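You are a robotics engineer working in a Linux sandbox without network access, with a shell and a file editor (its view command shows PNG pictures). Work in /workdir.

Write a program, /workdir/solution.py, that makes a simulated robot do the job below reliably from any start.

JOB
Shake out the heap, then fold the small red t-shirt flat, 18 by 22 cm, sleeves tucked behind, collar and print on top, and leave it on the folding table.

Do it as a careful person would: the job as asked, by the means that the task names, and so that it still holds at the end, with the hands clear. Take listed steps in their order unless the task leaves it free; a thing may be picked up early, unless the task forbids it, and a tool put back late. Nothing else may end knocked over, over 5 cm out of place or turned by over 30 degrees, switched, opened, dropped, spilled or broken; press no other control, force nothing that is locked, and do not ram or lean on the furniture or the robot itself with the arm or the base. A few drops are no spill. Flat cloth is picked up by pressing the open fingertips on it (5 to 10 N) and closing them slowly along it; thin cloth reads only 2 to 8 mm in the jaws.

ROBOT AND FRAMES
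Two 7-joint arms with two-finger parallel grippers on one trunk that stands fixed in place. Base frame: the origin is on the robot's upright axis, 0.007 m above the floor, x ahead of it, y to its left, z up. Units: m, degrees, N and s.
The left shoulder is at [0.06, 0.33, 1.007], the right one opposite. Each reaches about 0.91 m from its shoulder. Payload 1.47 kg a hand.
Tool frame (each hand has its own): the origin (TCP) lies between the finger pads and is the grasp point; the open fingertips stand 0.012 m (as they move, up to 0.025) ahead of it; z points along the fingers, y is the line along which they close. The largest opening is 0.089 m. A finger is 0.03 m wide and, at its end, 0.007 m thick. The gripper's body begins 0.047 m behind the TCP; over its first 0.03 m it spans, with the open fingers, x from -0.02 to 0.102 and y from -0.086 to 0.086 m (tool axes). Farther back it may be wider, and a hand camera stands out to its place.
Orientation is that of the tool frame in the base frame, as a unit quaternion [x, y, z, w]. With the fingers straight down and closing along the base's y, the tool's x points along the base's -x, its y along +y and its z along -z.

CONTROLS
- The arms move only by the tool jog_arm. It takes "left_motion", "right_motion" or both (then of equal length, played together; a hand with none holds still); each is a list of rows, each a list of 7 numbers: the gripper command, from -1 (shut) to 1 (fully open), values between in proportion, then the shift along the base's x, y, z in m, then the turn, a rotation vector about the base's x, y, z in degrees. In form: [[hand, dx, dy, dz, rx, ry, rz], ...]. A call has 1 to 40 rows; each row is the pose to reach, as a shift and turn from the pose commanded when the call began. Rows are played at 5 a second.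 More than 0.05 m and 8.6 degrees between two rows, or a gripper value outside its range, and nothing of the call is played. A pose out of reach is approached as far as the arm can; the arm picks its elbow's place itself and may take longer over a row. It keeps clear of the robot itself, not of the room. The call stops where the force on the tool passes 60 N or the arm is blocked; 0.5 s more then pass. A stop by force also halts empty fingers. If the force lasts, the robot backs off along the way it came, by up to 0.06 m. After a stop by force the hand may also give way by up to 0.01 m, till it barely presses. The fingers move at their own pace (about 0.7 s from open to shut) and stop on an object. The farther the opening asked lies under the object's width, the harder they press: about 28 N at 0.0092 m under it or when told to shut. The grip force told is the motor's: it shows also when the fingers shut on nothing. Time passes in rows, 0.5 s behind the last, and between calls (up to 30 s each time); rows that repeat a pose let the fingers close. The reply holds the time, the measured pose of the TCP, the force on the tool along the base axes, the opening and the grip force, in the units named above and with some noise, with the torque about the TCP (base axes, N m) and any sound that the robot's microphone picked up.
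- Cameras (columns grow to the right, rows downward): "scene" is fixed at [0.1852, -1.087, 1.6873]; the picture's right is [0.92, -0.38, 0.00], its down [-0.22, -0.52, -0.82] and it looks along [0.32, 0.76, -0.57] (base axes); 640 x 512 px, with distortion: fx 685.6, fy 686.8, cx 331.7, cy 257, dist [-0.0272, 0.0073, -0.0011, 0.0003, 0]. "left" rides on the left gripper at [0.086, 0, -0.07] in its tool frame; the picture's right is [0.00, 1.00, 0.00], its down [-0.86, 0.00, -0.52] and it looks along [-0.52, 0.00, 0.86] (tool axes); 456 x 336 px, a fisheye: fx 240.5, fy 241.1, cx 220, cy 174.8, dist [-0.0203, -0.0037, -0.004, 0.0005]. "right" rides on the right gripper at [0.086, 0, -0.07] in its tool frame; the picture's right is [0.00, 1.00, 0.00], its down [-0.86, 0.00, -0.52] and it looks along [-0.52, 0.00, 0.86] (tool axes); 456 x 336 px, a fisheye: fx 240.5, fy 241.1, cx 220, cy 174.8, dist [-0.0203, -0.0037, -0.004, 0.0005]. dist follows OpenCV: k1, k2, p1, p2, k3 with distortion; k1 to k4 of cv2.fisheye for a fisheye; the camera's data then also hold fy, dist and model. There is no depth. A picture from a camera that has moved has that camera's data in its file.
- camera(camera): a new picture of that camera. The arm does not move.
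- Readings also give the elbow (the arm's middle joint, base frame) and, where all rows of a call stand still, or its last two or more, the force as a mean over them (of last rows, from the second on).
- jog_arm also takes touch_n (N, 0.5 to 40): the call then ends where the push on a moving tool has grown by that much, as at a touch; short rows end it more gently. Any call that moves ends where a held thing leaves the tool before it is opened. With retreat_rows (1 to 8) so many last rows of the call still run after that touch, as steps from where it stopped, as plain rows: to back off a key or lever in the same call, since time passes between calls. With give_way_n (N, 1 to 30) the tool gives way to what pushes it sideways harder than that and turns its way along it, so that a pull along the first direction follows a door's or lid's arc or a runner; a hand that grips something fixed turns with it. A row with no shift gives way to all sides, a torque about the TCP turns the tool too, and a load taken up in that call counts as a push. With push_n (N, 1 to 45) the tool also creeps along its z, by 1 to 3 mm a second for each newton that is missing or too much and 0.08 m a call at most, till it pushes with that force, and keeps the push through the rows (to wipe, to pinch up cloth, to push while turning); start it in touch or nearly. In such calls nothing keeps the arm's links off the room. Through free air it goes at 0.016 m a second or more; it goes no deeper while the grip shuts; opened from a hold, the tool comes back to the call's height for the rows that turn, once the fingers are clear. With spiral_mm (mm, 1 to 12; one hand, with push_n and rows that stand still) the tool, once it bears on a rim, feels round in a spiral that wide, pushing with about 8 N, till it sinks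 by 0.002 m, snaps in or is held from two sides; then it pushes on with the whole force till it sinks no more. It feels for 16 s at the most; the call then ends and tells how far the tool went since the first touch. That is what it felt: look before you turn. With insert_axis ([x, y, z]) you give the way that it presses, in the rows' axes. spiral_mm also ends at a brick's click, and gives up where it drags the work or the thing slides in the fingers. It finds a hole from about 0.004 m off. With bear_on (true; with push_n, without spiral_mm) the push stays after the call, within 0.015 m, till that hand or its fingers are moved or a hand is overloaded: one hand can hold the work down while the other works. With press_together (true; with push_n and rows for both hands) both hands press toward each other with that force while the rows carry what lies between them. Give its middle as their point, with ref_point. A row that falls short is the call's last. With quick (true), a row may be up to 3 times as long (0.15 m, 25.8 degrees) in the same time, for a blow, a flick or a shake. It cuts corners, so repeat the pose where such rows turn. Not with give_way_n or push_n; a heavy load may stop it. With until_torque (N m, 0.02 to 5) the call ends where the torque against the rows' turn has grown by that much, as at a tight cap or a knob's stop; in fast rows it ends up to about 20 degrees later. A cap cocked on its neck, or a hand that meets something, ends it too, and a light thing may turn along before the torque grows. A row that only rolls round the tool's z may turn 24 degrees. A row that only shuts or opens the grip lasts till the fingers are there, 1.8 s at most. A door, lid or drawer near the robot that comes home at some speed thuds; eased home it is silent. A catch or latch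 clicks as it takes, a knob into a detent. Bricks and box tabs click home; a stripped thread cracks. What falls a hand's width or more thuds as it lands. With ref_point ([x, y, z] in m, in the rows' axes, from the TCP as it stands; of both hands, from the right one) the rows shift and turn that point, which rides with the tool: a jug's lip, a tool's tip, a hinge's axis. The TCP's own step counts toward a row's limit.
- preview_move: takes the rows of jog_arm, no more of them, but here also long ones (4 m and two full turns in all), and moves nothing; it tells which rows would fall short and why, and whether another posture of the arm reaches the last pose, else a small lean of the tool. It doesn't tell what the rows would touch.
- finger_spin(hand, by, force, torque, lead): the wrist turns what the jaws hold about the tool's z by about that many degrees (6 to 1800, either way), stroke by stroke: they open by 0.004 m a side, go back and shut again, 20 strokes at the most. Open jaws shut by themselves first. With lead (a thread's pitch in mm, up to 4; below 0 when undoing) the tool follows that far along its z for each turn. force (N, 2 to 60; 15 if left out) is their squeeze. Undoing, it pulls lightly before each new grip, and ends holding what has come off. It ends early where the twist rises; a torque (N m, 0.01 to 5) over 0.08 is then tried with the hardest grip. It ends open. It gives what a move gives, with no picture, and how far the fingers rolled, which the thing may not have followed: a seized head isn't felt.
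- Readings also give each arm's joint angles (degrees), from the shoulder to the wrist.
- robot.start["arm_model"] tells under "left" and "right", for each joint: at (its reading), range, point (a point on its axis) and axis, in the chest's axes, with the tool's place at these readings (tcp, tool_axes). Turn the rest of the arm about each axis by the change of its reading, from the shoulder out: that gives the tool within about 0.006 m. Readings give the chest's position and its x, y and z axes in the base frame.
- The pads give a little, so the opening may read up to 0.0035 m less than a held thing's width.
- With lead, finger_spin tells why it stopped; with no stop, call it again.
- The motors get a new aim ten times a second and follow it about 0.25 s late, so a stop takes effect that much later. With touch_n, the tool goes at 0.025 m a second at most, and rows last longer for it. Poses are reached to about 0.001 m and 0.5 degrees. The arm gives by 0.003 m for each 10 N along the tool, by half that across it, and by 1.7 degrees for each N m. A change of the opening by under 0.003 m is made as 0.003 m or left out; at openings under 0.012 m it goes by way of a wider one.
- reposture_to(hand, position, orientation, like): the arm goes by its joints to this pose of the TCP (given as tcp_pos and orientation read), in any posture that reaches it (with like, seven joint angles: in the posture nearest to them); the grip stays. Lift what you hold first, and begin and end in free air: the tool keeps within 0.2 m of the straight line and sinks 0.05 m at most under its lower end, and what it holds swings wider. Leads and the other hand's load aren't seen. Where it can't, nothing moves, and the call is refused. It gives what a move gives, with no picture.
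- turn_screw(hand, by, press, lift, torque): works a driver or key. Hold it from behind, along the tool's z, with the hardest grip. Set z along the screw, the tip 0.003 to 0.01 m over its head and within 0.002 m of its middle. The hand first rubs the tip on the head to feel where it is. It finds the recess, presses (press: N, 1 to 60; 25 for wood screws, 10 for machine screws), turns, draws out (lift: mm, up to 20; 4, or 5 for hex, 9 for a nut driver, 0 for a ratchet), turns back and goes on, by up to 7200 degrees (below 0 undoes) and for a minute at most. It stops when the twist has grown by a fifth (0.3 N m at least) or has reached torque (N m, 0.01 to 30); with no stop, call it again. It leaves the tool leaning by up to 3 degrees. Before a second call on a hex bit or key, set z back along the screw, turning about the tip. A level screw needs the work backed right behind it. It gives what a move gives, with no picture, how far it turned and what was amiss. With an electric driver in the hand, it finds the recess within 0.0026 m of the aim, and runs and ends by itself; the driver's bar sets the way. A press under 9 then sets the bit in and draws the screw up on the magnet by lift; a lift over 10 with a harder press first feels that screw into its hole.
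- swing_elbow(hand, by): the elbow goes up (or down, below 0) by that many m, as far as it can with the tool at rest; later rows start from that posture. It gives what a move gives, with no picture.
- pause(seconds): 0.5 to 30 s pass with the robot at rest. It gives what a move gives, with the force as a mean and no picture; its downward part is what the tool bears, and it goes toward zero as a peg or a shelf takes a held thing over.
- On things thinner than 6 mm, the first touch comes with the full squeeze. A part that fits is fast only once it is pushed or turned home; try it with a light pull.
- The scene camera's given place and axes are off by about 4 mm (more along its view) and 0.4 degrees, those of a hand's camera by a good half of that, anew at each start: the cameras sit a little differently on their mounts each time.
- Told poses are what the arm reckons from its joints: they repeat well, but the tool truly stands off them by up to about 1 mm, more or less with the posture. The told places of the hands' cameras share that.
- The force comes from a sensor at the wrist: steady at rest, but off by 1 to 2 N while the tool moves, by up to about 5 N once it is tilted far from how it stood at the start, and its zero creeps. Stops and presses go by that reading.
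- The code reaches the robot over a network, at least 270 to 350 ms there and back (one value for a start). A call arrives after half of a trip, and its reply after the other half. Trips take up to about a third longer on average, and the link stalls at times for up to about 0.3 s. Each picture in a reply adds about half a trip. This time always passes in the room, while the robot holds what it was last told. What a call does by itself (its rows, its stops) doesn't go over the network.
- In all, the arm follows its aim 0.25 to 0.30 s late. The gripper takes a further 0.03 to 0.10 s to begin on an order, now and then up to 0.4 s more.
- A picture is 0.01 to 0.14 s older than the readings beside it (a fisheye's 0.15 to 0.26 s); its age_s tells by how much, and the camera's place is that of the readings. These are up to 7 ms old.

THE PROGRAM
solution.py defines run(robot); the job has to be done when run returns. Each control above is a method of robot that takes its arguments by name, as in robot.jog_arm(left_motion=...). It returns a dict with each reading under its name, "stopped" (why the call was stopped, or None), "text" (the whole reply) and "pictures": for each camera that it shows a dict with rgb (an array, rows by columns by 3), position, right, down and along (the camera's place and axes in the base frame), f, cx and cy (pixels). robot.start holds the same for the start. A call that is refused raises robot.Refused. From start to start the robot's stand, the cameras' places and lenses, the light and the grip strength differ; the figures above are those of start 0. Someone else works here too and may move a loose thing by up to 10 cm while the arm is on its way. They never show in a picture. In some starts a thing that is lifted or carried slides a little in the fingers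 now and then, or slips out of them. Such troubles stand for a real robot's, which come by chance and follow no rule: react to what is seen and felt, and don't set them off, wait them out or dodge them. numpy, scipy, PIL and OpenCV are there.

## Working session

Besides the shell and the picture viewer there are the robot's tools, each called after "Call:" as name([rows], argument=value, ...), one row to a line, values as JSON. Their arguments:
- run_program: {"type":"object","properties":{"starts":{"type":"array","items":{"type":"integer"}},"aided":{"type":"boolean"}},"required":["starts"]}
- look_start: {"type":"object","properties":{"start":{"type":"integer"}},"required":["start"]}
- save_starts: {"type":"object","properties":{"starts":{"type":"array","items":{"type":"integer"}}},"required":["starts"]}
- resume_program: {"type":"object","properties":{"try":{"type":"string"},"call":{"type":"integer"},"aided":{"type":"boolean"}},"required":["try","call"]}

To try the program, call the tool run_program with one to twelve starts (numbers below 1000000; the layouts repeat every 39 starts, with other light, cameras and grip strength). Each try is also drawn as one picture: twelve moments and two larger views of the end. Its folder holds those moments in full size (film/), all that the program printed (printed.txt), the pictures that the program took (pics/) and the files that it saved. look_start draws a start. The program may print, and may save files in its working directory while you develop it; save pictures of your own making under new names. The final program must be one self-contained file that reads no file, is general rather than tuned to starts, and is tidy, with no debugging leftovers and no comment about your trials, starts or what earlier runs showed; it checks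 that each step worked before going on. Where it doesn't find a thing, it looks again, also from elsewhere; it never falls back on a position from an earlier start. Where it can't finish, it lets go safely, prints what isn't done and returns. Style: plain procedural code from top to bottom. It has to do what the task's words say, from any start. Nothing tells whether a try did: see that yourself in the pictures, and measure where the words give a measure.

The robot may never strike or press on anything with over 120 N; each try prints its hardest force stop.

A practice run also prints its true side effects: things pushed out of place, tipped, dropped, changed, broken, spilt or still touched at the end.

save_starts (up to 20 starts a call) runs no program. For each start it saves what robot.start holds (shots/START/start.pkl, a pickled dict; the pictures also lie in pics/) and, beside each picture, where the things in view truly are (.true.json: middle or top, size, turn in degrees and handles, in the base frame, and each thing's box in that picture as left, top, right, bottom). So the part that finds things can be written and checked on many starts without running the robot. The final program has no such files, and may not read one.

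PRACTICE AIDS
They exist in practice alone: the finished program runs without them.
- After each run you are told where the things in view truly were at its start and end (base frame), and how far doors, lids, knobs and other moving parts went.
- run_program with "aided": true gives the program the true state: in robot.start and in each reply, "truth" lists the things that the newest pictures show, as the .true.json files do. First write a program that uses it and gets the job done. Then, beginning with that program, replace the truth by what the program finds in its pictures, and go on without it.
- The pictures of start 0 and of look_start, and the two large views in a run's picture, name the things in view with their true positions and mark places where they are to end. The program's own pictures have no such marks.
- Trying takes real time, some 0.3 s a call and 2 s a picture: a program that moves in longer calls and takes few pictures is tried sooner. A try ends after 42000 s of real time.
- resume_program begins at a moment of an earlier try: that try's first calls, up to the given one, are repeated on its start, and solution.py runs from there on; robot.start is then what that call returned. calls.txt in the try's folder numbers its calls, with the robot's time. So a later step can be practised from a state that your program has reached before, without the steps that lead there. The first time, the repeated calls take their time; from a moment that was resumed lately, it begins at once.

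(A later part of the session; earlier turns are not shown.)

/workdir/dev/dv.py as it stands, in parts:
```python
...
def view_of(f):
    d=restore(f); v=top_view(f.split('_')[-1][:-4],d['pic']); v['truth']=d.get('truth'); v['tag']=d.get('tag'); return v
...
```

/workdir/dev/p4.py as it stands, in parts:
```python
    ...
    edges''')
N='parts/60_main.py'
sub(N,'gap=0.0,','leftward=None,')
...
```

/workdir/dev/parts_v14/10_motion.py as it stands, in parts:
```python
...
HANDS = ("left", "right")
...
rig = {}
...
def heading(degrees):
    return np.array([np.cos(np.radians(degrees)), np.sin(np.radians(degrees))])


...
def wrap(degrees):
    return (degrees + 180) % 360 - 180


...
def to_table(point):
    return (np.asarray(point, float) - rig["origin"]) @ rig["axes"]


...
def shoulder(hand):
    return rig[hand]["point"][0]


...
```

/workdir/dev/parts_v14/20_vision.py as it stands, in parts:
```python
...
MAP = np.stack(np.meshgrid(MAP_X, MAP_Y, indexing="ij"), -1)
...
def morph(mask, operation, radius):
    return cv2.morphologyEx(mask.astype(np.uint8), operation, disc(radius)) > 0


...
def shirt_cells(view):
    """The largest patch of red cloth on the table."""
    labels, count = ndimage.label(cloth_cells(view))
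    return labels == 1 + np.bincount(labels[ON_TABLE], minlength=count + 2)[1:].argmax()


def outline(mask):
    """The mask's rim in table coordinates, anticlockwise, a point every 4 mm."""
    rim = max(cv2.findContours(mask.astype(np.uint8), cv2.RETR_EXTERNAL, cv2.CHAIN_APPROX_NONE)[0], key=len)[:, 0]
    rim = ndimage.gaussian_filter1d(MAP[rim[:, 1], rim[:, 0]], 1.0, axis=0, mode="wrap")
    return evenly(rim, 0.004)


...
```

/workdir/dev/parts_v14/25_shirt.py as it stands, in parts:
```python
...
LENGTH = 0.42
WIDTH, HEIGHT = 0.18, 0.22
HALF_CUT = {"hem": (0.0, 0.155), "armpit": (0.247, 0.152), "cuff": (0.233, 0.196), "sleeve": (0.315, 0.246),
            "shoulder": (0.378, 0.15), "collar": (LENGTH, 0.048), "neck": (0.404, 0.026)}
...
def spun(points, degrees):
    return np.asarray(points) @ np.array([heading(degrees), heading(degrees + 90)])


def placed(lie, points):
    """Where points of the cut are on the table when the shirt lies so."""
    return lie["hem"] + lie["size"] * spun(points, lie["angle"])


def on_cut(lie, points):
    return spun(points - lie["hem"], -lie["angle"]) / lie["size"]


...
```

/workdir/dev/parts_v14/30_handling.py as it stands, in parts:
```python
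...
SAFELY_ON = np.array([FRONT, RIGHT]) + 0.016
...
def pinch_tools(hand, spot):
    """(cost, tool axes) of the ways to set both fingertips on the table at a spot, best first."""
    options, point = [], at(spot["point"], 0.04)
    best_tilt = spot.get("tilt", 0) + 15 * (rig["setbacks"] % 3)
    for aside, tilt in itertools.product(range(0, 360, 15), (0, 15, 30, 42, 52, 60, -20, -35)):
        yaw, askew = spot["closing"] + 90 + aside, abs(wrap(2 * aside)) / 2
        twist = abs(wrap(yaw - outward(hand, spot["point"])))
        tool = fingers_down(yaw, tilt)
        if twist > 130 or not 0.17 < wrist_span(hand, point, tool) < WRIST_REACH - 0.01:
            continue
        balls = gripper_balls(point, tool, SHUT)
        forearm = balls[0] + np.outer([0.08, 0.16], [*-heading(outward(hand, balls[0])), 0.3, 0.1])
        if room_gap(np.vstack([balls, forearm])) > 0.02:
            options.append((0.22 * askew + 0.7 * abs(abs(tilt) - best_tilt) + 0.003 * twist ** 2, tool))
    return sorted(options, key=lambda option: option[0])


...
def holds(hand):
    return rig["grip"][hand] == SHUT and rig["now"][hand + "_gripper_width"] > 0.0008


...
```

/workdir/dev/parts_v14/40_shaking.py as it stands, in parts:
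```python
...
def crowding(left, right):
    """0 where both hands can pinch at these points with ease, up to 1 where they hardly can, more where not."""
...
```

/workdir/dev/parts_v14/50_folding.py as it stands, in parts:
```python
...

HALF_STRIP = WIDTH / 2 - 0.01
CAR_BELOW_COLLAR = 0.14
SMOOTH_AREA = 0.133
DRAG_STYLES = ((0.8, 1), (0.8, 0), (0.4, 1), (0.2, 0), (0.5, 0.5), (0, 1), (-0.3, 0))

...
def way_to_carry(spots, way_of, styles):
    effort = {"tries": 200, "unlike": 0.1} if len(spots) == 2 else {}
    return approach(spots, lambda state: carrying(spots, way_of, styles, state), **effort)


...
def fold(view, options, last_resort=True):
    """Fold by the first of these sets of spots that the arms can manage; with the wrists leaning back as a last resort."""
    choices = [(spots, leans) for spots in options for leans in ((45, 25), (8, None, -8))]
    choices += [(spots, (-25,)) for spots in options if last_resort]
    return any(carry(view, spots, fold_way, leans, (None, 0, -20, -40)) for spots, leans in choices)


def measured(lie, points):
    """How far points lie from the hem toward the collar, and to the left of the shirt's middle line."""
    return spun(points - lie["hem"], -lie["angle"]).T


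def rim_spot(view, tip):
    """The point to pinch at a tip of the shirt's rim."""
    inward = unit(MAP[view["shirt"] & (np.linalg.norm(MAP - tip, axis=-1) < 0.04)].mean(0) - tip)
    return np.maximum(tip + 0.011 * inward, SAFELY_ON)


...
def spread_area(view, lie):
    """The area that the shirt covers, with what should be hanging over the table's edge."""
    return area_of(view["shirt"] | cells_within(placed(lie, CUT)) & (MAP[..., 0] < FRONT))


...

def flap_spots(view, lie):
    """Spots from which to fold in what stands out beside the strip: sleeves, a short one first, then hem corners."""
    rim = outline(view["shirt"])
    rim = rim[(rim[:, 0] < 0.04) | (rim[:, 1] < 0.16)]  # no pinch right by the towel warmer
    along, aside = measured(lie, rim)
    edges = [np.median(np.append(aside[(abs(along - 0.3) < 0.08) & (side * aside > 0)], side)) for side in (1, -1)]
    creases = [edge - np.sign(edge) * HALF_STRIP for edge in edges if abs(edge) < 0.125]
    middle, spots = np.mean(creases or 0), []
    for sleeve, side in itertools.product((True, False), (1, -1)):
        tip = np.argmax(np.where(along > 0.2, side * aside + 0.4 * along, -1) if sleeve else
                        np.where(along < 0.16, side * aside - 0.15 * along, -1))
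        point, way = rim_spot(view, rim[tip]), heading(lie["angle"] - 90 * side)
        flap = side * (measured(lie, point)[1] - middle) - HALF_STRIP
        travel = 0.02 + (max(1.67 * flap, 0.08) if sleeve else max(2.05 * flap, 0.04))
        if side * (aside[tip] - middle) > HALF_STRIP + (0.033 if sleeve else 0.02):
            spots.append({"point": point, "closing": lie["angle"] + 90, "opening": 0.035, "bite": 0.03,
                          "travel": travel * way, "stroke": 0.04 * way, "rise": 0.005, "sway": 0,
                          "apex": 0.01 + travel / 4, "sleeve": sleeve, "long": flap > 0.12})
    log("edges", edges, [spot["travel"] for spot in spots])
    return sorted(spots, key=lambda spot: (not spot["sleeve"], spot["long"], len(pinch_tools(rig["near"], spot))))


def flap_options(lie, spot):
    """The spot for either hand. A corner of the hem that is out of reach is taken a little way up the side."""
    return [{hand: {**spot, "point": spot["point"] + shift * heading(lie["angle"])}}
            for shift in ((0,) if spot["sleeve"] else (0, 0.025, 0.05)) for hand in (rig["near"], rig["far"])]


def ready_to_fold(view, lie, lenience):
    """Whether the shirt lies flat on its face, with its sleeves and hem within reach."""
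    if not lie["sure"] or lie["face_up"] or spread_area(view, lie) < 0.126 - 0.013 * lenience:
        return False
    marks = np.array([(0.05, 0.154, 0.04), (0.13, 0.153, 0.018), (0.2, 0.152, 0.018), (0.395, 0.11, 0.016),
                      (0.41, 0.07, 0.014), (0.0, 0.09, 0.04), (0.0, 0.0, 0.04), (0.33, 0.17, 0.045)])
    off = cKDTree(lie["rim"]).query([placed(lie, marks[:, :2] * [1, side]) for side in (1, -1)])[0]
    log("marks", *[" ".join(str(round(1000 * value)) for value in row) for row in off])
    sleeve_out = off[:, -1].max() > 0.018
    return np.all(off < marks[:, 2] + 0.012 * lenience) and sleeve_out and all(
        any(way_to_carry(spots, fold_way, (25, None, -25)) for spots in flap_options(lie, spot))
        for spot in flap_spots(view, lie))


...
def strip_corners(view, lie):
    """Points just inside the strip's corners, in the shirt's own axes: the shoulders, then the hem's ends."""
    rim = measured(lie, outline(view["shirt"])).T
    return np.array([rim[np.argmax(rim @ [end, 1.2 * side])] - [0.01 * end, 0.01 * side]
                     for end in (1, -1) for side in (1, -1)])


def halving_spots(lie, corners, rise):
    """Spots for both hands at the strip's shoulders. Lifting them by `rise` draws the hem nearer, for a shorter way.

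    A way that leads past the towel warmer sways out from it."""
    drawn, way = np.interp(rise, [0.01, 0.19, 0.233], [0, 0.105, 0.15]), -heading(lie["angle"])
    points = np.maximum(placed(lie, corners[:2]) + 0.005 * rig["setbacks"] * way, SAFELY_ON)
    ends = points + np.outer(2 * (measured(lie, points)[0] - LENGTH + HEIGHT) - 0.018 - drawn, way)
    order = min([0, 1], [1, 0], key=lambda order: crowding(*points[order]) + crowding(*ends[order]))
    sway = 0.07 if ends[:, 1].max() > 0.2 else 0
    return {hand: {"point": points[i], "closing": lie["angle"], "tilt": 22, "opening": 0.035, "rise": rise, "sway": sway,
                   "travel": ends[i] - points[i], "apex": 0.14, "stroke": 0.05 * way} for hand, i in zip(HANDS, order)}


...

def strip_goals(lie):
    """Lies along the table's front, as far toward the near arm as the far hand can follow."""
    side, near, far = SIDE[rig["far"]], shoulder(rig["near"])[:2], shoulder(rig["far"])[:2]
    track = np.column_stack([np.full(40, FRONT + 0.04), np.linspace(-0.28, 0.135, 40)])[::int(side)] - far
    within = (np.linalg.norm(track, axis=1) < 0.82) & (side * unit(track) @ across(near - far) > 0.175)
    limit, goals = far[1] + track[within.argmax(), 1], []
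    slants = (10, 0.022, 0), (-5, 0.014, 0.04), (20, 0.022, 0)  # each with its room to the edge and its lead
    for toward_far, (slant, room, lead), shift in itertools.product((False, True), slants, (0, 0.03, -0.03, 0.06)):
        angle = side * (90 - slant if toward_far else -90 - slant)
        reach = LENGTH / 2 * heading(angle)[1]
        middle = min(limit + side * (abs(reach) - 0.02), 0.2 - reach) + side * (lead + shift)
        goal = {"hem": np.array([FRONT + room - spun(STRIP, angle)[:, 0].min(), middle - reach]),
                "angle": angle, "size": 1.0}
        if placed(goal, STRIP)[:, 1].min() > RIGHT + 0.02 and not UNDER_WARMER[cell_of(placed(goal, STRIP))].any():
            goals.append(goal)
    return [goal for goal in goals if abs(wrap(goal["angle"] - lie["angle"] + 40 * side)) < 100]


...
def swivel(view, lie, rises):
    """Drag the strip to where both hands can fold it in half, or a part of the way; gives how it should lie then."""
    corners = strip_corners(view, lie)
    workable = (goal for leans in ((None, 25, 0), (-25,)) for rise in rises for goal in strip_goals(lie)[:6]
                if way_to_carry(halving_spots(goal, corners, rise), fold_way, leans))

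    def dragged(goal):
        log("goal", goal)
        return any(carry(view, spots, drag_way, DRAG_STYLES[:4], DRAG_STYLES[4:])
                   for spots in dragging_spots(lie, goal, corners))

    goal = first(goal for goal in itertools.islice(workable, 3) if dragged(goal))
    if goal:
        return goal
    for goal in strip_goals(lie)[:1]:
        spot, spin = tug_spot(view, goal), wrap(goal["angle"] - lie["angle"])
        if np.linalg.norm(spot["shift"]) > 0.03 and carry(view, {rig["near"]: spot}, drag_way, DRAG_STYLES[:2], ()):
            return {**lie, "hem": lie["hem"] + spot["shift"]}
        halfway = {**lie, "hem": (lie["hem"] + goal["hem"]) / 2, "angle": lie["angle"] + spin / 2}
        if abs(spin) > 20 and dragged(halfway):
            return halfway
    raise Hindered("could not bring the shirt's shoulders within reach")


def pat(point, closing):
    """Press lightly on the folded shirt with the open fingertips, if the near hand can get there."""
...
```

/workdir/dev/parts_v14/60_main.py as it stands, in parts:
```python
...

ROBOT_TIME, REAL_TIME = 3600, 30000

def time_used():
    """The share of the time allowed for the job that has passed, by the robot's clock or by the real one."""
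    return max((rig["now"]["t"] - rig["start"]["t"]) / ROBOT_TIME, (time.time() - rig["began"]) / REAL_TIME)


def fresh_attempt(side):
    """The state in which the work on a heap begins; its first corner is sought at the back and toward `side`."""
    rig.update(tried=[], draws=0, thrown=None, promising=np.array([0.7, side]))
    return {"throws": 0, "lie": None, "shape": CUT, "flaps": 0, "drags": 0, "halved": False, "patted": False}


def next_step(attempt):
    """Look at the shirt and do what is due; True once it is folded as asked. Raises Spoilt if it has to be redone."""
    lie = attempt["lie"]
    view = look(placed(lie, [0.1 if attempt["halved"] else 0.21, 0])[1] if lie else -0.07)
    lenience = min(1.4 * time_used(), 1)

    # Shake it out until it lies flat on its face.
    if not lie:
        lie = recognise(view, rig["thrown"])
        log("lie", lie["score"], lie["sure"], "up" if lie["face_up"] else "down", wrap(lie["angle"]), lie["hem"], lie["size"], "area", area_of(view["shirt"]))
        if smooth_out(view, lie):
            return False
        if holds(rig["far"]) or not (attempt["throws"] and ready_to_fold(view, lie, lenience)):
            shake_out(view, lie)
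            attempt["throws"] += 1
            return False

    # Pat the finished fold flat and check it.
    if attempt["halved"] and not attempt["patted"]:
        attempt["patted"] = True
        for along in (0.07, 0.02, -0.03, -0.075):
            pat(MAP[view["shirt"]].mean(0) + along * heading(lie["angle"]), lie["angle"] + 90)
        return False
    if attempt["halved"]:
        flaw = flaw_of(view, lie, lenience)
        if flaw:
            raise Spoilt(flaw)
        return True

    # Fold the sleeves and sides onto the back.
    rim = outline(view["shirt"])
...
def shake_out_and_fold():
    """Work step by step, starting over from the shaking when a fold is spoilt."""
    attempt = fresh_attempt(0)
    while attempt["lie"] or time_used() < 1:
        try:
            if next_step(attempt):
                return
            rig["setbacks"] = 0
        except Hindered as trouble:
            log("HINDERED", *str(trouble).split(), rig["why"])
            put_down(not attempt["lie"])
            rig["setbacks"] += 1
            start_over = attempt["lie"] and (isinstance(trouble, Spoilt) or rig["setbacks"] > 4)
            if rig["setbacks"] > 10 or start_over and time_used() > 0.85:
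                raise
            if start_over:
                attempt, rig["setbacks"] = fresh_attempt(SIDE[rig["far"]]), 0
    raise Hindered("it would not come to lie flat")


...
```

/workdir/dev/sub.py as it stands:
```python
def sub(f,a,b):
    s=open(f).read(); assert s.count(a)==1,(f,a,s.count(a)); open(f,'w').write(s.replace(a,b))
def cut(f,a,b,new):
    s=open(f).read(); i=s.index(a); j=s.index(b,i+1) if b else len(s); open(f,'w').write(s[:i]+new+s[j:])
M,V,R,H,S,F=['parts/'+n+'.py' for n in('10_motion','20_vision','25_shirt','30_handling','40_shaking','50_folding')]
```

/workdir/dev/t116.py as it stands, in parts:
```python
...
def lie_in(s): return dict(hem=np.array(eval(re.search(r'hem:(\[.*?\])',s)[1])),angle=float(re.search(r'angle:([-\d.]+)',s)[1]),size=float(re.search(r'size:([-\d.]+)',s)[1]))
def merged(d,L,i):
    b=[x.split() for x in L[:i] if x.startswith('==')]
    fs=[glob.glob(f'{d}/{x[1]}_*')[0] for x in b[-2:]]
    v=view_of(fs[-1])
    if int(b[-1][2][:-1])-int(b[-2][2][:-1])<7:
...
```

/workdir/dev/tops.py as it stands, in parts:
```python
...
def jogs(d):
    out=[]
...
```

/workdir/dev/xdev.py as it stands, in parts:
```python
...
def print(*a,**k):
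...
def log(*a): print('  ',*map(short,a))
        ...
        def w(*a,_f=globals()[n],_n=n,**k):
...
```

View /workdir/pics/a.png

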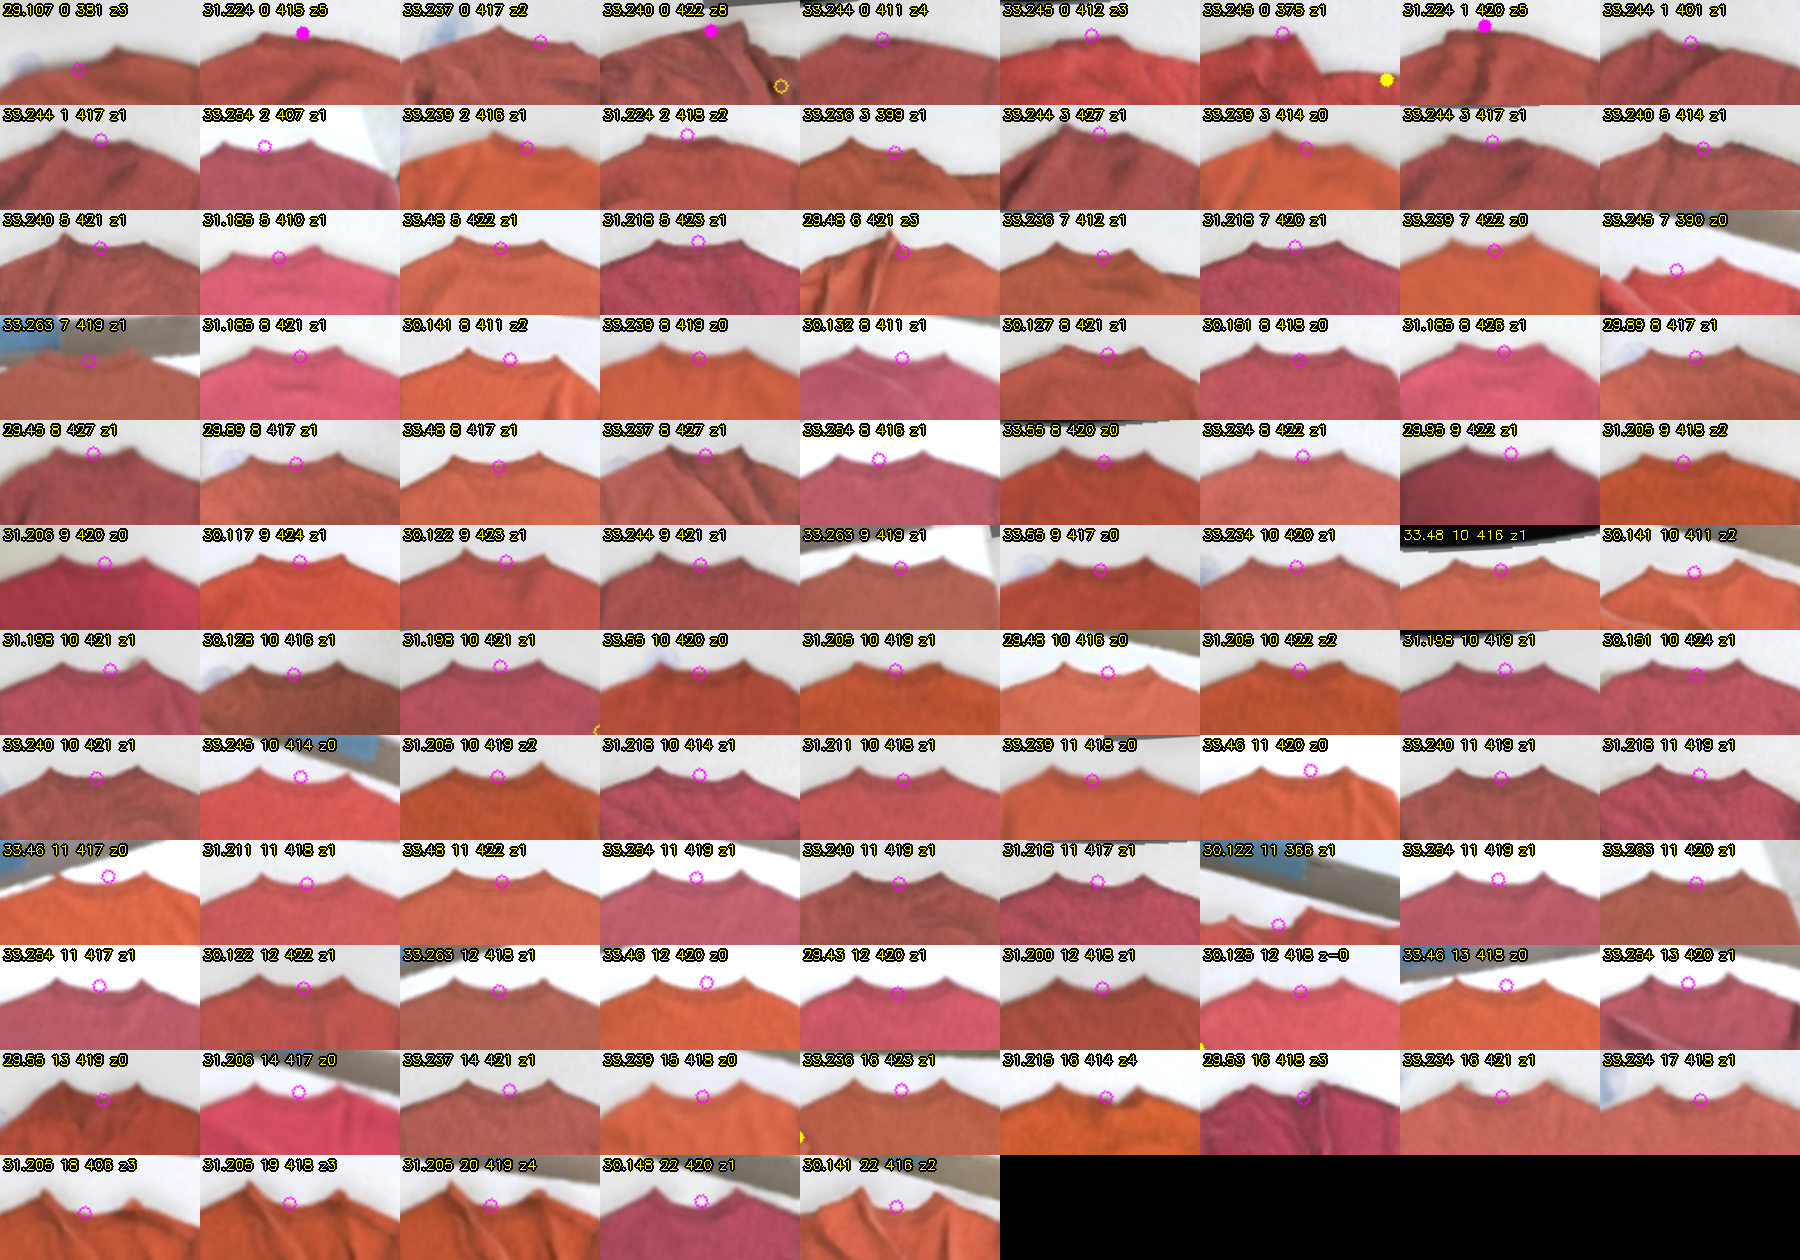

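```bash
cd /workdir/dev; cat > t122.py <<'E'
"""half folds: hands vs skew"""
from t116 import *
for d in sorted(sum([glob.glob(f'../runs/{p}_start*') for p in sys.argv[1:]],[])):
    n=int(d.split('start')[-1]); L=open(d+'/log.txt').read().split('\n'); J=jogs(d)
    for i,l in enumerate(L):
        if not(l.strip().startswith('carry') and l.endswith('True') and l.count(':(')==2 and 'None None' not in l): continue
        b=[x.split() for x in L[:i] if x.startswith('==')][-1]; a=[x.split() for x in L[i:] if x.startswith('==')]
        if not a: continue
        lie=lie_in([x for x in L[:i] if 'strip' in x][-1])
        v0=view_of(glob.glob(f'{d}/{b[1]}_*')[0]); t0=rig['now']['t']; v1=view_of(glob.glob(f'{d}/{a[0][1]}_*')[0]); t1=rig['now']['t']
        K=[k for k,(_,kw,e) in enumerate(J) if t0<e['t']<t1 and 'push_n' in kw]
        if not K or v1['truth']['lies_open']>0.35: continue
        k=K[-1]; s=''
        for h in HANDS:
            o=[]
            for kk in(k,k+1):
                e=J[kk][2]; M=rig['axes'].T@Rotation.from_quat(e[h+'_orientation']).as_matrix(); p=to_table(e[h+'_tcp_pos'])+0.02*M[:,2]
                o.append((1000*measured(lie,p[:2]),np.degrees(np.arcsin(spun(M[:2,2],-lie['angle']))),abs(spun(M[:2,1],-lie['angle'])[1]),e[h+'_gripper_width']*1000,1000*p[2]))
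            s+=f" {h[0]} {o[0][0][0]:.0f},{o[0][0][1]:+3.0f}>{o[1][0][0]:2.0f},{o[1][0][1]:+3.0f},z{o[1][4]:.0f} lean{o[0][1][0]:+3.0f}>{o[1][1][0]:+3.0f} side{o[0][1][1]:+3.0f} ask{o[0][2]:.1f} w{o[0][3]:.1f}|"
        red,yellow=-np.diff(v1['tone']).transpose(2,0,1); pk=morph(shirt_cells(v1),cv2.MORPH_CLOSE,0.03); car=morph(pk,cv2.MORPH_ERODE,0.006)&(yellow>np.median(yellow[pk])+0.45)
        eye=to_table(v1['picture']['position']); c=eye[:2]+(MAP[car]-eye[:2])*(1-0.033/eye[2]); A,B=measured(lie,c)
        print(f"{d[9:11]}.{n:<3} {wrap(lie['angle']):4.0f}",s,f"car {1000*np.percentile(B,[1,99]).mean():+3.0f} slope{np.degrees(np.polyfit(B,A,1)[0]):+3.0f} top{v1['truth']['top_z']-rig['origin'][2]:.3f}",*[x.strip()[5:22] for x in L[i:] if 'rect' in x][:1])
E
python3 t122.py 031 033
```

```text
31.198   99  l 397,-66>22,-71,z30 lean+17>+15 side+10 ask0.9 w3.1| r 394,+36>22,+32,z37 lean +7>+33 side-30 ask0.3 w2.7| car -36 slope +4 top0.057 0.201 0.208 0.775
31.200  107  l 402,-64>20,-72,z28 lean+17> -6 side+10 ask0.9 w6.2| r 394,+59>31,+51,z35 lean +7>+30 side-14 ask0.5 w3.1| car -46 slope+10 top0.049 0.194 0.212 0.797
31.205  104  l 395,-51>16,-56,z29 lean+10> +0 side+17 ask0.5 w7.6| r 396,+48>31,+47,z33 lean -0>+34 side-30 ask0.0 w1.9| car -12 slope +7 top0.048
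31.206 -105  l 386,-47>34,-44,z33 lean -0>+16 side+31 ask0.0 w6.8| r 397,+65>24,+68,z30 lean+10> +4 side-17 ask0.5 w3.3| car +22 slope +1 top0.048 0.176 0.207 0.829
31.211   94  l 408,-33>11,-35,z30 lean +5> +5 side+19 ask0.3 w7.1| r 392,+57>36,+59,z28 lean+14>+24 side-27 ask0.5 w5.7| car  +3 slope +2 top0.042 0.159 0.213 0.853
31.218  101  l 404,-54> 7,-60,z29 lean+10> +4 side+17 ask0.5 w2.7| r 386,+60>34,+61,z32 lean -0>+37 side-31 ask0.0 w7.6| car -19 slope+13 top0.050 0.183 0.217 0.843
31.218   97  l 400,-66>15,-71,z30 lean+14> +7 side+14 ask0.7 w2.4| r 390,+65>34,+63,z31 lean +7>+40 side-13 ask0.5 w3.5| car  -6 slope -4 top0.041
31.224  -81  l 399,-60>41,-62,z33 lean+21>+43 side+21 ask0.7 w8.4| r 405,+46> 8,+49,z29 lean-21>+20 side-20 ask0.7 w2.0| car -42 slope+14 top0.047 0.200 0.208 0.848
33.234 -104  l 413,-44>32,-47,z28 lean+28>+25 side+29 ask0.7 w2.9| r 389,+53>22,+60,z29 lean -0> +3 side-20 ask0.0 w7.5| car -14 slope +9 top0.049 0.180 0.222 0.903
33.234   78  l 378,+63>25,+57,z37 lean +0>+10 side-31 ask0.0 w7.2| r 413,-28>17,-27,z32 lean+26>+44 side+14 ask0.9 w2.9| car -17 slope+11 top0.049 0.179 0.212 0.875
33.234   74  l 396,+45>16,+41,z41 lean -0> +5 side-42 ask0.0 w1.7| r 410,-53>26,-50,z26 lean+30>+25 side -1 ask1.0 w7.5| car  -2 slope+14 top0.047 0.197 0.222 0.876
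33.236  -89  l 408,-55>31,-58,z29 lean+38>+38 side+39 ask0.7 w6.8| r 386,+62>29,+60,z27 lean +0> -0 side+15 ask0.0 w7.2| car -34 slope+11 top0.042 0.189 0.219 0.881
33.237   95  l 395,-58>26,-66,z29 lean+14>+11 side+14 ask0.7 w5.2| r 396,+52>26,+52,z35 lean+12>+29 side-50 ask0.3 w7.2| car -11 slope+10 top0.058 0.187 0.210 0.866
33.237  102  l 398,-76>22,-81,z29 lean+17>+14 side+10 ask0.9 w5.2| r 389,+52>29,+50,z35 lean +7>+33 side-30 ask0.3 w2.3| car -48 slope+10 top0.058 0.222 0.217 0.836
33.237  -83  l 398,+62>35,+61,z25 lean +5> +5 side-19 ask0.3 w6.1| r 390,-63>34,-65,z25 lean -0> -0 side+31 ask0.0 w5.5| car  +1 slope +6 top0.044
33.239  100  l 373,-65>31,-74,z29 lean+17> -7 side+10 ask0.9 w3.0| r 407,+44>11,+43,z34 lean -0>+29 side-43 ask0.0 w1.9| car -36 slope+30 top0.067 0.213 0.209 0.852
33.239  102  l 407,-49>-7,-55,z30 lean+10>-11 side+17 ask0.5 w2.7| r 376,+71>36,+73,z32 lean -0>+38 side-31 ask0.0 w7.2| car -27 slope +5 top0.042 0.204 0.225 0.874
33.239  -73  l 395,+60>39,+60,z30 lean+26>+43 side+15 ask0.9 w7.6| r 394,-75>26,-77,z32 lean+11>+35 side+41 ask0.3 w8.4| car -20 slope -4 top0.042 0.183 0.241 0.892
33.240   96  l 375,-83>35,-83,z26 lean -0>+18 side -0 ask0.0 w6.7| r 401,+27>20,+29,z28 lean+20>+24 side-36 ask0.5 w2.9| car -12 slope -2 top0.048 0.191 0.215 0.808
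33.240   91  l 382,-75>31,-80,z30 lean+14>+17 side+14 ask0.7 w2.9| r 396,+45>26,+47,z33 lean+20>+39 side-36 ask0.5 w3.1| car -17 slope +4 top0.041
33.244  104  l 391,-52>20,-56,z28 lean+10> +3 side+17 ask0.5 w5.9| r 398,+54>23,+54,z31 lean +0>+35 side-31 ask0.0 w5.9| car  -7 slope -5 top0.054 0.189 0.210 0.858
33.244  103  l 398,-52>15,-57,z28 lean +9> +2 side+17 ask0.5 w4.4| r 402,+61>17,+62,z31 lean -0>+37 side-30 ask0.0 w6.4| car -17 slope+12 top0.049 0.184 0.223 0.835
33.245 -102  l 386,-51>39,-48,z36 lean +7>+34 side+30 ask0.3 w2.4| r 402,+52> 7,+56,z27 lean -0> +7 side-20 ask0.0 w1.9| car  +4 slope -5 top0.054 0.183 0.210 0.830
33.245 -106  l 369,-73>48,-65,z32 lean -0>+32 side+15 ask0.0 w6.7| r 387,+75>22,+79,z27 lean -0> +9 side-20 ask0.0 w4.1| car +12 slope +1 top0.056 59.640
33.254  -88  l 395,-53>36,-56,z30 lean +7>+23 side+30 ask0.3 w2.1| r 407,+53>27,+54,z28 lean+17>+17 side-10 ask0.9 w4.7| car -11 slope +1 top0.042 0.182 0.221 0.913
33.263  -83  l 385,-46>43,-49,z26 lean+21>+24 side+21 ask0.7 w4.1| r 397,+44> 9,+44,z28 lean-14>+17 side-14 ask0.7 w4.1| car -37 slope+13 top0.041 0.201 0.220 0.826
33.263  -84  l 406,-39>22,-43,z27 lean+29>+11 side+29 ask0.7 w3.2| r 386,+52>16,+52,z27 lean-19> +8 side -5 ask1.0 w8.1| car -37 slope+20 top0.038 0.201 0.235 0.842
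33.46  -101  l 406,-53>136,-55,z28 lean+10>+10 side+41 ask0.3 w2.5| r 381,+52>125,+52,z34 lean-52>-52 side -0 ask1.0 w6.8| car  -6 slope -4 top0.045 0.196 0.234 0.820
33.46  -103  l 412,-45>177,-48,z28 lean+14>+14 side+26 ask0.5 w2.5| r 391,+54>178,+53,z31 lean-24>-24 side-24 ask0.7 w3.2| car -22 slope-10 top0.051
33.48  -107  l 396,-50>35,-53,z27 lean+14>+14 side+26 ask0.5 w1.6| r 399,+53>12,+61,z30 lean +0>-23 side-35 ask0.0 w2.8| car  +6 slope +4 top0.050 0.183 0.224 0.886
33.48  -106  l 406,-43>13,-46,z28 lean+10>+10 side+41 ask0.3 w1.6| r 386,+58>24,+62,z27 lean -0>-15 side-20 ask0.0 w6.4| car -12 slope -3 top0.044 0.196 0.205 0.820
33.55   104  l 395,-54>11,-58,z29 lean+10> +7 side+17 ask0.5 w2.9| r 391,+43>20,+39,z34 lean -0>+29 side-31 ask0.0 w6.7| car -32 slope +5 top0.057 0.187 0.208 0.843
33.55    95  l 389,-61>21,-65,z29 lean+17> +3 side+10 ask0.9 w3.6| r 399,+46>18,+46,z33 lean -0>+17 side-43 ask0.0 w1.9| car -29 slope+18 top0.060 0.192 0.217 0.852
```

```bash
cd /workdir/dev; cat > ed.py <<'E'
from sub import *
sub(H,"options.append((0.22 * askew + 0.7","options.append((spot.get(\"square\", 0.22) * askew + 0.7")
E
cat sub.py; python3 ed.py; cat > t123.py <<'E'
"""half fold: tools chosen with a higher weight on square jaws"""
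from t116 import *
def park():
    rig["near"], rig["far"] = sorted(HANDS, key=lambda hand: np.linalg.norm(shoulder(hand)[:2] - [0, -0.05])); rig.update(setbacks=0,luck=np.random.default_rng(0))
if __name__=='__main__':
 for n in sys.argv[1:]:
    d=f'../runs/033_start{n}'; L=[x.strip() for x in open(d+'/log.txt').read().split('\n')]
    for i,l in enumerate(L):
        if not(l.startswith('carry') and l.endswith('True') and l.count(':(')==2 and 'None None' not in l and '0.010)' in l): continue
        lie=lie_in([x for x in L[:i] if x.startswith('strip')][-1]); v=merged(d,L,i); park()
        print(n,v['name'],lie['hem'],round(lie['angle']),end=' ')
        for sq in (0.22,0.8):
          for leans in((45,25),(8,None,-8))[:1+(sq>0.3)]:
            sp={h:{**s,'square':sq} for h,s in halving_spots(lie,strip_corners(v,lie),0.01).items()}; w=way_to_carry(sp,fold_way,leans)
            print('|',*[f"{h[0]} {np.degrees(np.arcsin(abs(spun(t[:2,1],-lie['angle'])[1]))):2.0f}/{np.degrees(np.arcsin(t[2,0])):3.0f}" for h,t in (w[1].items() if w else ())],end=' ')
        print()
E
timeout 500 python3 t123.py 237 239 240 244 55 > /tmp/a.txt & timeout 500 python3 t123.py 234 48 236 245 254 263; wait; cat /tmp/a.txt
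```

```text
def sub(f,a,b):
    s=open(f).read(); assert s.count(a)==1,(f,a,s.count(a)); open(f,'w').write(s.replace(a,b))
def cut(f,a,b,new):
    s=open(f).read(); i=s.index(a); j=s.index(b,i+1) if b else len(s); open(f,'w').write(s[:i]+new+s[j:])
M,V,R,H,S,F=['parts/'+n+'.py' for n in('10_motion','20_vision','25_shirt','30_handling','40_shaking','50_folding')]
234 s028 [-0.    0.12] -104 | l 75/ 60 r 15/-35 | l 75/ 60 r 15/-35 | l 75/ 60 r  0/-20 
234 s059 [-0.091 -0.283] 78 | l  0/ 30 r 60/ 30 | l  0/ 30 r 60/ 30 | l  0/ 30 r 60/ 30 
234 s096 [-0.082 -0.303] 74 | l  0/ 42 r 90/ 30 | l  0/ 42 r 75/ 30 | l 45/ 60 r 15/ 15 
48 s032 [0.015 0.184] -107 | | | l 45/ 30 r  0/-35 
48 s076 [0.026 0.181] -106 | | | l 60/ 52 r  0/-20 
236 s086 [-0.071  0.188] 271 | | | l 45/ 60 r  0/ 15 
245 s028 [-0.005  0.113] -102 | l 15/ 30 r  0/-20 | l 15/ 30 r  0/-20 | l 15/ 30 r  0/-20 
245 s072 [0.004 0.102] -106 | l 30/ 30 r  0/-20 | l 15/ 15 r  0/-20 | l 30/ 30 r  0/-20 
254 s056 [-0.09   0.434] -88 | l 15/ 30 r 60/-20 | l 15/ 30 r 60/-20 | l 15/ 42 r 45/  0 
263 s043 [-0.115  0.43 ] -83 | | | l 45/ 30 r 45/-20 
263 s098 [-0.091  0.432] -84 | | | l 45/ 42 r 75/-20 
237 s023 [ 0.037 -0.269] 95 | l 45/-20 r 15/ 52 | l 15/ 15 r  0/ 60 | l 45/-20 r 15/ 52 
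237 s066 [-0.009 -0.262] 102 | l  0/ 15 r 45/ 52 | l  0/ 15 r 45/ 60 | l  0/  0 r 45/ 30 
237 s100 [-0.086  0.12 ] 277 | | | l  0/ 15 r  0/ 42 
239 s031 [ 0.057 -0.264] 100 | l 60/-20 r  0/ 42 | l  0/ 15 r 15/ 52 | l  0/ 15 r  0/ 52 
239 s062 [-0.008 -0.267] 102 | l 30/-20 r 15/ 30 | l 30/-20 r 15/ 30 | l 30/-20 r  0/ 42 
239 s088 [-0.039  0.112] 287 | l 60/ 30 r 15/ 42 | l 60/ 30 r 15/ 42 | l 45/ 30 r 15/ 42 
240 s036 [-0.038 -0.25 ] 96 | l  0/  0 r 30/ 42 | l  0/  0 r 30/ 42 | l  0/  0 r 30/ 42 
240 s103 [-0.054 -0.258] 91 | l 45/-20 r 30/ 42 | l  0/  0 r 30/ 42 | l  0/  0 r 30/ 42 
244 s028 [-0.001 -0.258] 104 | l 30/-20 r 60/ 42 | l  0/ 15 r 45/ 60 | l  0/ 15 r 45/ 60 
244 s082 [-0.018 -0.27 ] 103 | l 30/-20 r  0/ 30 | l 30/-20 r  0/ 30 | l 30/-20 r  0/ 30 
55 s038 [-0.006 -0.261] 104 | l 30/-20 r 45/ 52 | l  0/  0 r 60/ 42 | l  0/  0 r 45/ 52 
55 s079 [ 0.038 -0.269] 95 | l 60/-20 r  0/ 42 | l 15/ 15 r  0/ 60 | l 15/ 15 r  0/ 52 
```

```bash
cd /workdir/dev; cat > ed.py <<'E'
from sub import *
N='parts/60_main.py'
sub(H,"""            options.append((spot.get("square", 0.22) * askew + 0.7 * abs(abs(tilt) - best_tilt) + 0.003 * twist ** 2, tool))
""","""            cost = (0.22 + spot.get("squareness", 0) * askew) * askew + 0.7 * abs(abs(tilt) - best_tilt)
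            options.append((cost + 0.003 * twist ** 2, tool))
""")
sub(F,"HALF_STRIP = WIDTH / 2 - 0.01\n","HALF_STRIP = WIDTH / 2 - 0.012\n")
cut(F,"def flap_spots","def flap_options",'''def flap_spots(view, lie):
    """Spots from which to fold in what stands out beside the strip: short sleeves, long ones, hem corners, stray tips."""
    rim = outline(view["shirt"])
    rim = rim[(rim[:, 0] < 0.04) | (rim[:, 1] < 0.16)]  # no pinch right by the towel warmer
    along, aside = measured(lie, rim)
    edges = [np.median(np.append(aside[(abs(along - 0.3) < 0.08) & (side * aside > 0)], side)) for side in (1, -1)]
    creases = [edge - np.sign(edge) * HALF_STRIP for edge in edges if abs(edge) < 0.125]
    middle, spots = np.mean(creases or 0), []
    for sleeve, side in itertools.product((True, False), (1, -1)):
        tip = np.argmax(np.where(along > 0.2, side * aside - 0.5 * abs(along - HALF_CUT["sleeve"][0]), -1) if sleeve else
                        np.where(along < 0.16, side * aside - 0.15 * along, -1))
        point, way = rim_spot(view, rim[tip]), heading(lie["angle"] - 90 * side)
        flap = side * (measured(lie, point)[1] - middle) - HALF_STRIP
        travel = max(0.055 + 1.45 * flap, 0.09) if sleeve else max(0.02 + 2.05 * flap, 0.06)
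        rank = 2 if not sleeve else 3 if flap < 0.04 else int(flap > 0.12)
        if side * (aside[tip] - middle) > HALF_STRIP + 0.023:
            spots.append({"point": point, "closing": lie["angle"] + 90, "opening": 0.035, "bite": 0.03,
                          "travel": travel * way, "stroke": 0.04 * way, "rise": 0.005, "sway": 0,
                          "apex": 0.01 + travel / 4, "sleeve": sleeve, "rank": rank})
    log("edges", edges, [spot["travel"] for spot in spots])
    return sorted(spots, key=lambda spot: (spot["rank"], len(pinch_tools(rig["near"], spot))))


''')
sub(F,'''def ready_to_fold(view, lie, lenience):
    """Whether the shirt lies flat on its face, with its sleeves and hem within reach."""
    if not lie["sure"] or lie["face_up"] or spread_area(view, lie) < 0.126 - 0.013 * lenience:
        return False
''','''def neck_depth(lie):
    """How far the rim dips between the collar's ends. A collar that is turned over shows no dip."""
    along, aside = on_cut(lie, lie["rim"]).T
    left, middle, right = (along[abs(aside - y) < half].max(initial=0) for y, half in ((0.05, 0.025), (0, 0.008), (-0.05, 0.025)))
    return (left + right) / 2 - middle


def ready_to_fold(view, lie, lenience):
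    """Whether the shirt lies flat on its face, with its sleeves and hem within reach."""
    if not lie["sure"] or lie["face_up"] or spread_area(view, lie) < 0.124 - 0.011 * lenience:
        return False
    if neck_depth(lie) < 0.003 - 0.003 * lenience:
        return False
''')
cut(F,"def halving_spots","def strip_goals",'''def halving_options(lie, corners, rise):
    """Spots for both hands at the strip's shoulders. Lifting them by `rise` draws the hem nearer, for a shorter way.

    If the way leads past the towel warmer, the later options sway out from it."""
    drawn, way = np.interp(rise, [0.01, 0.19, 0.233], [0, 0.105, 0.15]), -heading(lie["angle"])
    points = np.maximum(placed(lie, corners[:2]) + 0.005 * rig["setbacks"] * way, SAFELY_ON)
    ends = points + np.outer(2 * (measured(lie, points)[0] - LENGTH + HEIGHT) - 0.018 - drawn, way)
    order = min([0, 1], [1, 0], key=lambda order: crowding(*points[order]) + crowding(*ends[order]))
    return [{hand: {"point": points[i], "closing": lie["angle"], "tilt": 22, "squareness": 0.01, "opening": 0.035,
                    "travel": ends[i] - points[i], "rise": rise, "sway": sway, "apex": 0.14, "stroke": 0.05 * way}
             for hand, i in zip(HANDS, order)} for sway in ((0, 0.045, 0.07) if ends[:, 1].max() > 0.2 else (0,))]


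def fold_in_half(view, lie, rises):
    """Carry both shoulders over to the hem; False, with nothing moved, if the hands can't from here."""
    options = [spots for rise in rises for spots in halving_options(lie, strip_corners(view, lie), rise)]
    return fold(view, options, len(rises) > 1)


''')
sub(F,"way_to_carry(halving_spots(goal, corners, rise), fold_way, leans))","way_to_carry(halving_options(goal, corners, rise)[-1], fold_way, leans))")
sub(F,"DRAG_STYLES = (","PATS = ((0.08, 0.024), (0.08, -0.024), (0.045, 0), (0.01, 0.024), (0.01, -0.024), (-0.025, 0), (-0.055, 0.024),\n        (-0.055, -0.024), (-0.085, 0))\nDRAG_STYLES = (")
cut(N,"ROBOT_TIME, REAL","def fresh_attempt",'''ROBOT_TIME, REAL_TIME, ATTEMPT_TIME = 4000, 38000, 450


def attempts_left():
    """For about how many attempts there is still time, by the robot's clock and by the real one."""
    passed = rig["now"]["t"] - rig["start"]["t"]
    allowed = min(ROBOT_TIME, REAL_TIME * passed / (time.time() - rig["began"]))
    return (allowed - passed) / ATTEMPT_TIME


''')
sub(N,"    lenience = min(1.4 * time_used(), 1)\n","    lenience = np.interp(attempts_left(), [1.2, 3.5], [1, 0])\n")
sub(N,'''        if holds(rig["far"]) or not (attempt["throws"] and ready_to_fold(view, lie, lenience)):''','''        lenience = np.interp(attempt["throws"], [5, 14], [lenience, 1])
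        if holds(rig["far"]) or not (attempt["throws"] and ready_to_fold(view, lie, lenience)):''')
sub(N,'''        for along in (0.07, 0.02, -0.03, -0.075):
            pat(MAP[view["shirt"]].mean(0) + along * heading(lie["angle"]), lie["angle"] + 90)
''','''        for point in MAP[view["shirt"]].mean(0) + spun(PATS, lie["angle"]):
            pat(point, lie["angle"] + 90)
''')
sub(N,'''    while attempt["lie"] or time_used() < 1:''','''    while attempts_left() > 0:''')
sub(N,"start_over and time_used() > 0.85:","start_over and attempts_left() < 0.9:")
E
python3 ed.py; cat parts/60_main.py | sed -n 18,45p; cat xexp.py | head -40; cat wt.sh kb.sh
```

```text
    return {"throws": 0, "lie": None, "shape": CUT, "flaps": 0, "drags": 0, "halved": False, "patted": False}


def next_step(attempt):
    """Look at the shirt and do what is due; True once it is folded as asked. Raises Spoilt if it has to be redone."""
    lie = attempt["lie"]
    view = look(placed(lie, [0.1 if attempt["halved"] else 0.21, 0])[1] if lie else -0.07)
    lenience = np.interp(attempts_left(), [1.2, 3.5], [1, 0])

    # Shake it out until it lies flat on its face.
    if not lie:
        lie = recognise(view, rig["thrown"])
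        log("lie", lie["score"], lie["sure"], "up" if lie["face_up"] else "down", wrap(lie["angle"]), lie["hem"], lie["size"], "area", area_of(view["shirt"]))
        if smooth_out(view, lie):
            return False
        lenience = np.interp(attempt["throws"], [5, 14], [lenience, 1])
        if holds(rig["far"]) or not (attempt["throws"] and ready_to_fold(view, lie, lenience)):
            shake_out(view, lie)
            attempt["throws"] += 1
            return False

    # Pat the finished fold flat and check it.
    if attempt["halved"] and not attempt["patted"]:
        attempt["patted"] = True
        for point in MAP[view["shirt"]].mean(0) + spun(PATS, lie["angle"]):
            pat(point, lie["angle"] + 90)
        return False
    if attempt["halved"]:

def close_look(c,dy=0.0,z=0.30):
    near=rig['near']
    def poses():
        for dx,yaw in itertools.product((0,-0.04,0.04),(0,-30,30)):
            tool=fingers_down(yaw,39-np.degrees(np.arctan2(0.15+dx,z)))
            yield at(c+[dx,dy],z)-tool@HAND_CAMERA,tool,WIDE
    rows=first(route({near:p}) for p in poses()); perform(rows and rows+2*rows[-1:],'look closely',quick=True)
    v=photograph(near); t=rig['truth']; print(f"  close s{rig['n']:03d} {rig['now']['t']:.0f}s",t and round(t.get('top_z',0)-rig['origin'][2],3)); return {**v,'shirt':shirt_cells(v)}
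#!/bin/bash
rm -rf /tmp/fake/w_start*; export OMP_NUM_THREADS=1 OPENBLAS_NUM_THREADS=1
echo "$@" | xargs -n1 -P2 timeout 280 python3 world.py
python3 brief.py /tmp/fake/w_start*
#!/bin/bash
export OMP_NUM_THREADS=1 OPENBLAS_NUM_THREADS=1
echo "$@" | xargs -n2 -P2 timeout 560 python3 kb.py | sort -k2 -n | paste -d'|' - -
```

```bash
cd /workdir/dev; cat > ed.py <<'E'
from sub import *
N='parts/60_main.py'
sub(N,"4000, 38000, 450","4000, 36000, 450")
sub(N,"    while attempts_left() > 0:","    while attempts_left() > (-0.5 if attempt[\"lie\"] else 0):")
sub(N,"it would not come to lie flat","the time ran out")
E
python3 ed.py; cat > t124.py <<'E'
"""new checks on recorded views"""
from t123 import *
D=[]
for d in sorted(sum([glob.glob(f'../runs/{p}_start*') for p in sys.argv[1:]],[])):
    n=int(d.split('start')[-1]); L=[x.strip() for x in open(d+'/log.txt').read().split('\n')]; o=''
    for i,l in enumerate(L):
        m=re.match(r'lie (\S+) True down (\S+) (\[.*\]) (\S+) area (\S+)',l)
        if m and float(m[5])>0.122:
            lie=dict(angle=float(m[2]),hem=np.array(eval(m[3])),size=float(m[4])); v=merged(d,L,i); lie['rim']=outline(v['shirt']); D.append((round(1000*neck_depth(lie),1),f"{d[9:11]}.{n}{v['name']}"))
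        if l.startswith('tracked'):
            lie=lie_in(l); v=merged(d,L,i); park(); S=flap_spots(v,lie)
            o+=f" {v['name']}:"+','.join(f"{s['rank']}@{1000*measured(lie,s['point'])[0]:.0f}/{1000*np.linalg.norm(s['travel']):.0f}" for s in S if s is S[0] or s['rank']==3)
    print(n,o)
print(sorted(D)[:24])
E
python3 t124.py 031 033
```

```text
185 
197 
198  s034:0@316/191 s036:0@317/228 s038:2@46/161 s040: s043:
200  s021:0@319/202 s023:0@315/135 s025:2@37/100 s027:2@67/145 s029:2@30/88 s031: s034:
202 
205  s028:1@311/236 s030:0@311/227 s032:1@307/264 s034:2@91/125 s056:0@315/186 s058:0@318/217 s060:2@31/89 s062: s065:
206  s022:1@311/266 s024:0@316/224 s026:2@55/163 s028: s031:
211  s026:0@318/213 s028:0@317/176 s030:2@62/187 s032:2@31/86 s034: s037: s039:
215 
218  s015:0@319/206 s017:0@316/160 s019:2@20/95 s021:2@27/60 s023: s026: s069:0@317/190 s071:0@328/193 s073:2@41/130 s075: s078:
224  s040:0@315/172 s042:0@320/185 s044:2@64/158 s046:2@62/154 s048: s052: s054: s057:2@55/60 s059:
241 
234  s017:1@309/283 s019:1@306/260 s021:2@53/97 s023:2@96/127 s025: s028: s050:1@304/277 s052:1@309/246 s054:2@47/141 s056: s059: s088:0@265/207 s090:1@309/289 s092:2@13/83 s094:2@-2/60 s096:
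236  s078:0@312/160 s080:1@316/325 s082:2@5/78 s084: s086:
237  s015:0@319/198 s017:0@324/227 s019:2@0/60 s021:2@35/124 s023: s055:0@316/185 s057:1@313/276 s059:2@41/148 s061:2@12/75,3@312/90 s063:3@312/90 s066:3@314/90 s094:0@320/155 s096:1@303/289 s098:2@31/60 s100:
239  s023:0@319/189 s025:1@314/274 s027:2@-0/74 s029:2@44/151 s031: s051:0@320/184 s053:1@312/240 s055:2@17/136 s057:2@10/130,3@312/91 s059: s062: s082:1@305/280 s084:1@315/271 s086:2@44/148 s088:
240  s028:0@316/192 s030:1@312/267 s032:2@37/160 s034: s036: s093:1@308/270 s095:1@304/258 s097:2@15/127 s099:2@27/89 s101: s103:
244  s017:0@321/182 s019:1@309/250 s021:2@10/73 s023:2@41/104 s025: s028: s071:1@313/281 s073:1@316/268 s075:2@52/153 s077:2@0/66 s079: s082:
245  s017:1@314/287 s019:1@310/276 s021:2@38/149 s023:2@10/61 s025: s028: s061:0@320/173 s063:1@316/283 s065:2@46/111 s067:2@19/115 s069: s072:3@318/90
254  s045:1@319/272 s047:1@314/289 s049:2@15/79 s051:2@28/110 s053: s056:
263  s034:0@310/210 s036:0@316/209 s038:2@17/101 s040: s043: s084:0@306/194 s086:1@306/276 s088:2@9/93,3@285/90 s090:2@31/128,3@288/90 s092:3@290/90 s095:3@272/90 s098:3@278/90
46  s030:1@300/235 s032:0@318/209 s034:2@15/85 s036:2@43/134 s038: s041: s045: s100:0@305/208 s102:1@316/247 s104:2@10/103,3@303/90 s106:2@32/137,3@307/90 s108:3@313/90 s111:3@312/90
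48  s021:1@316/253 s023:1@302/262 s025:2@30/93 s027:2@59/162 s029: s032: s065:0@313/211 s067:1@293/262 s069:2@56/158 s071:2@38/132 s073: s076:
55  s027:0@311/187 s029:1@299/254 s031:2@32/157 s033:2@35/161 s035: s038: s071:0@312/216 s073:1@312/283 s075:2@6/71 s077:2@40/145 s079:
[(np.float64(-22.1), '33.245s059'), (np.float64(-11.0), '33.237s013'), (np.float64(-10.3), '33.239s016'), (np.float64(-6.7), '33.254s018'), (np.float64(-3.5), '33.245s061'), (np.float64(-3.2), '31.185s034'), (np.float64(-0.2), '33.244s017'), (np.float64(-0.1), '31.224s040'), (np.float64(0.4), '31.224s029'), (np.float64(1.9), '33.245s014'), (np.float64(2.6), '31.205s026'), (np.float64(3.3), '33.244s057'), (np.float64(3.8), '33.254s020'), (np.float64(4.2), '31.218s013'), (np.float64(4.7), '33.244s015'), (np.float64(5.7), '31.218s015'), (np.float64(5.8), '33.244s053'), (np.float64(6.0), '33.244s055'), (np.float64(6.3), '31.185s032'), (np.float64(7.2), '33.234s017'), (np.float64(7.5), '33.237s015'), (np.float64(7.5), '33.263s034'), (np.float64(7.6), '33.239s051'), (np.float64(7.6), '33.48s021')]
```

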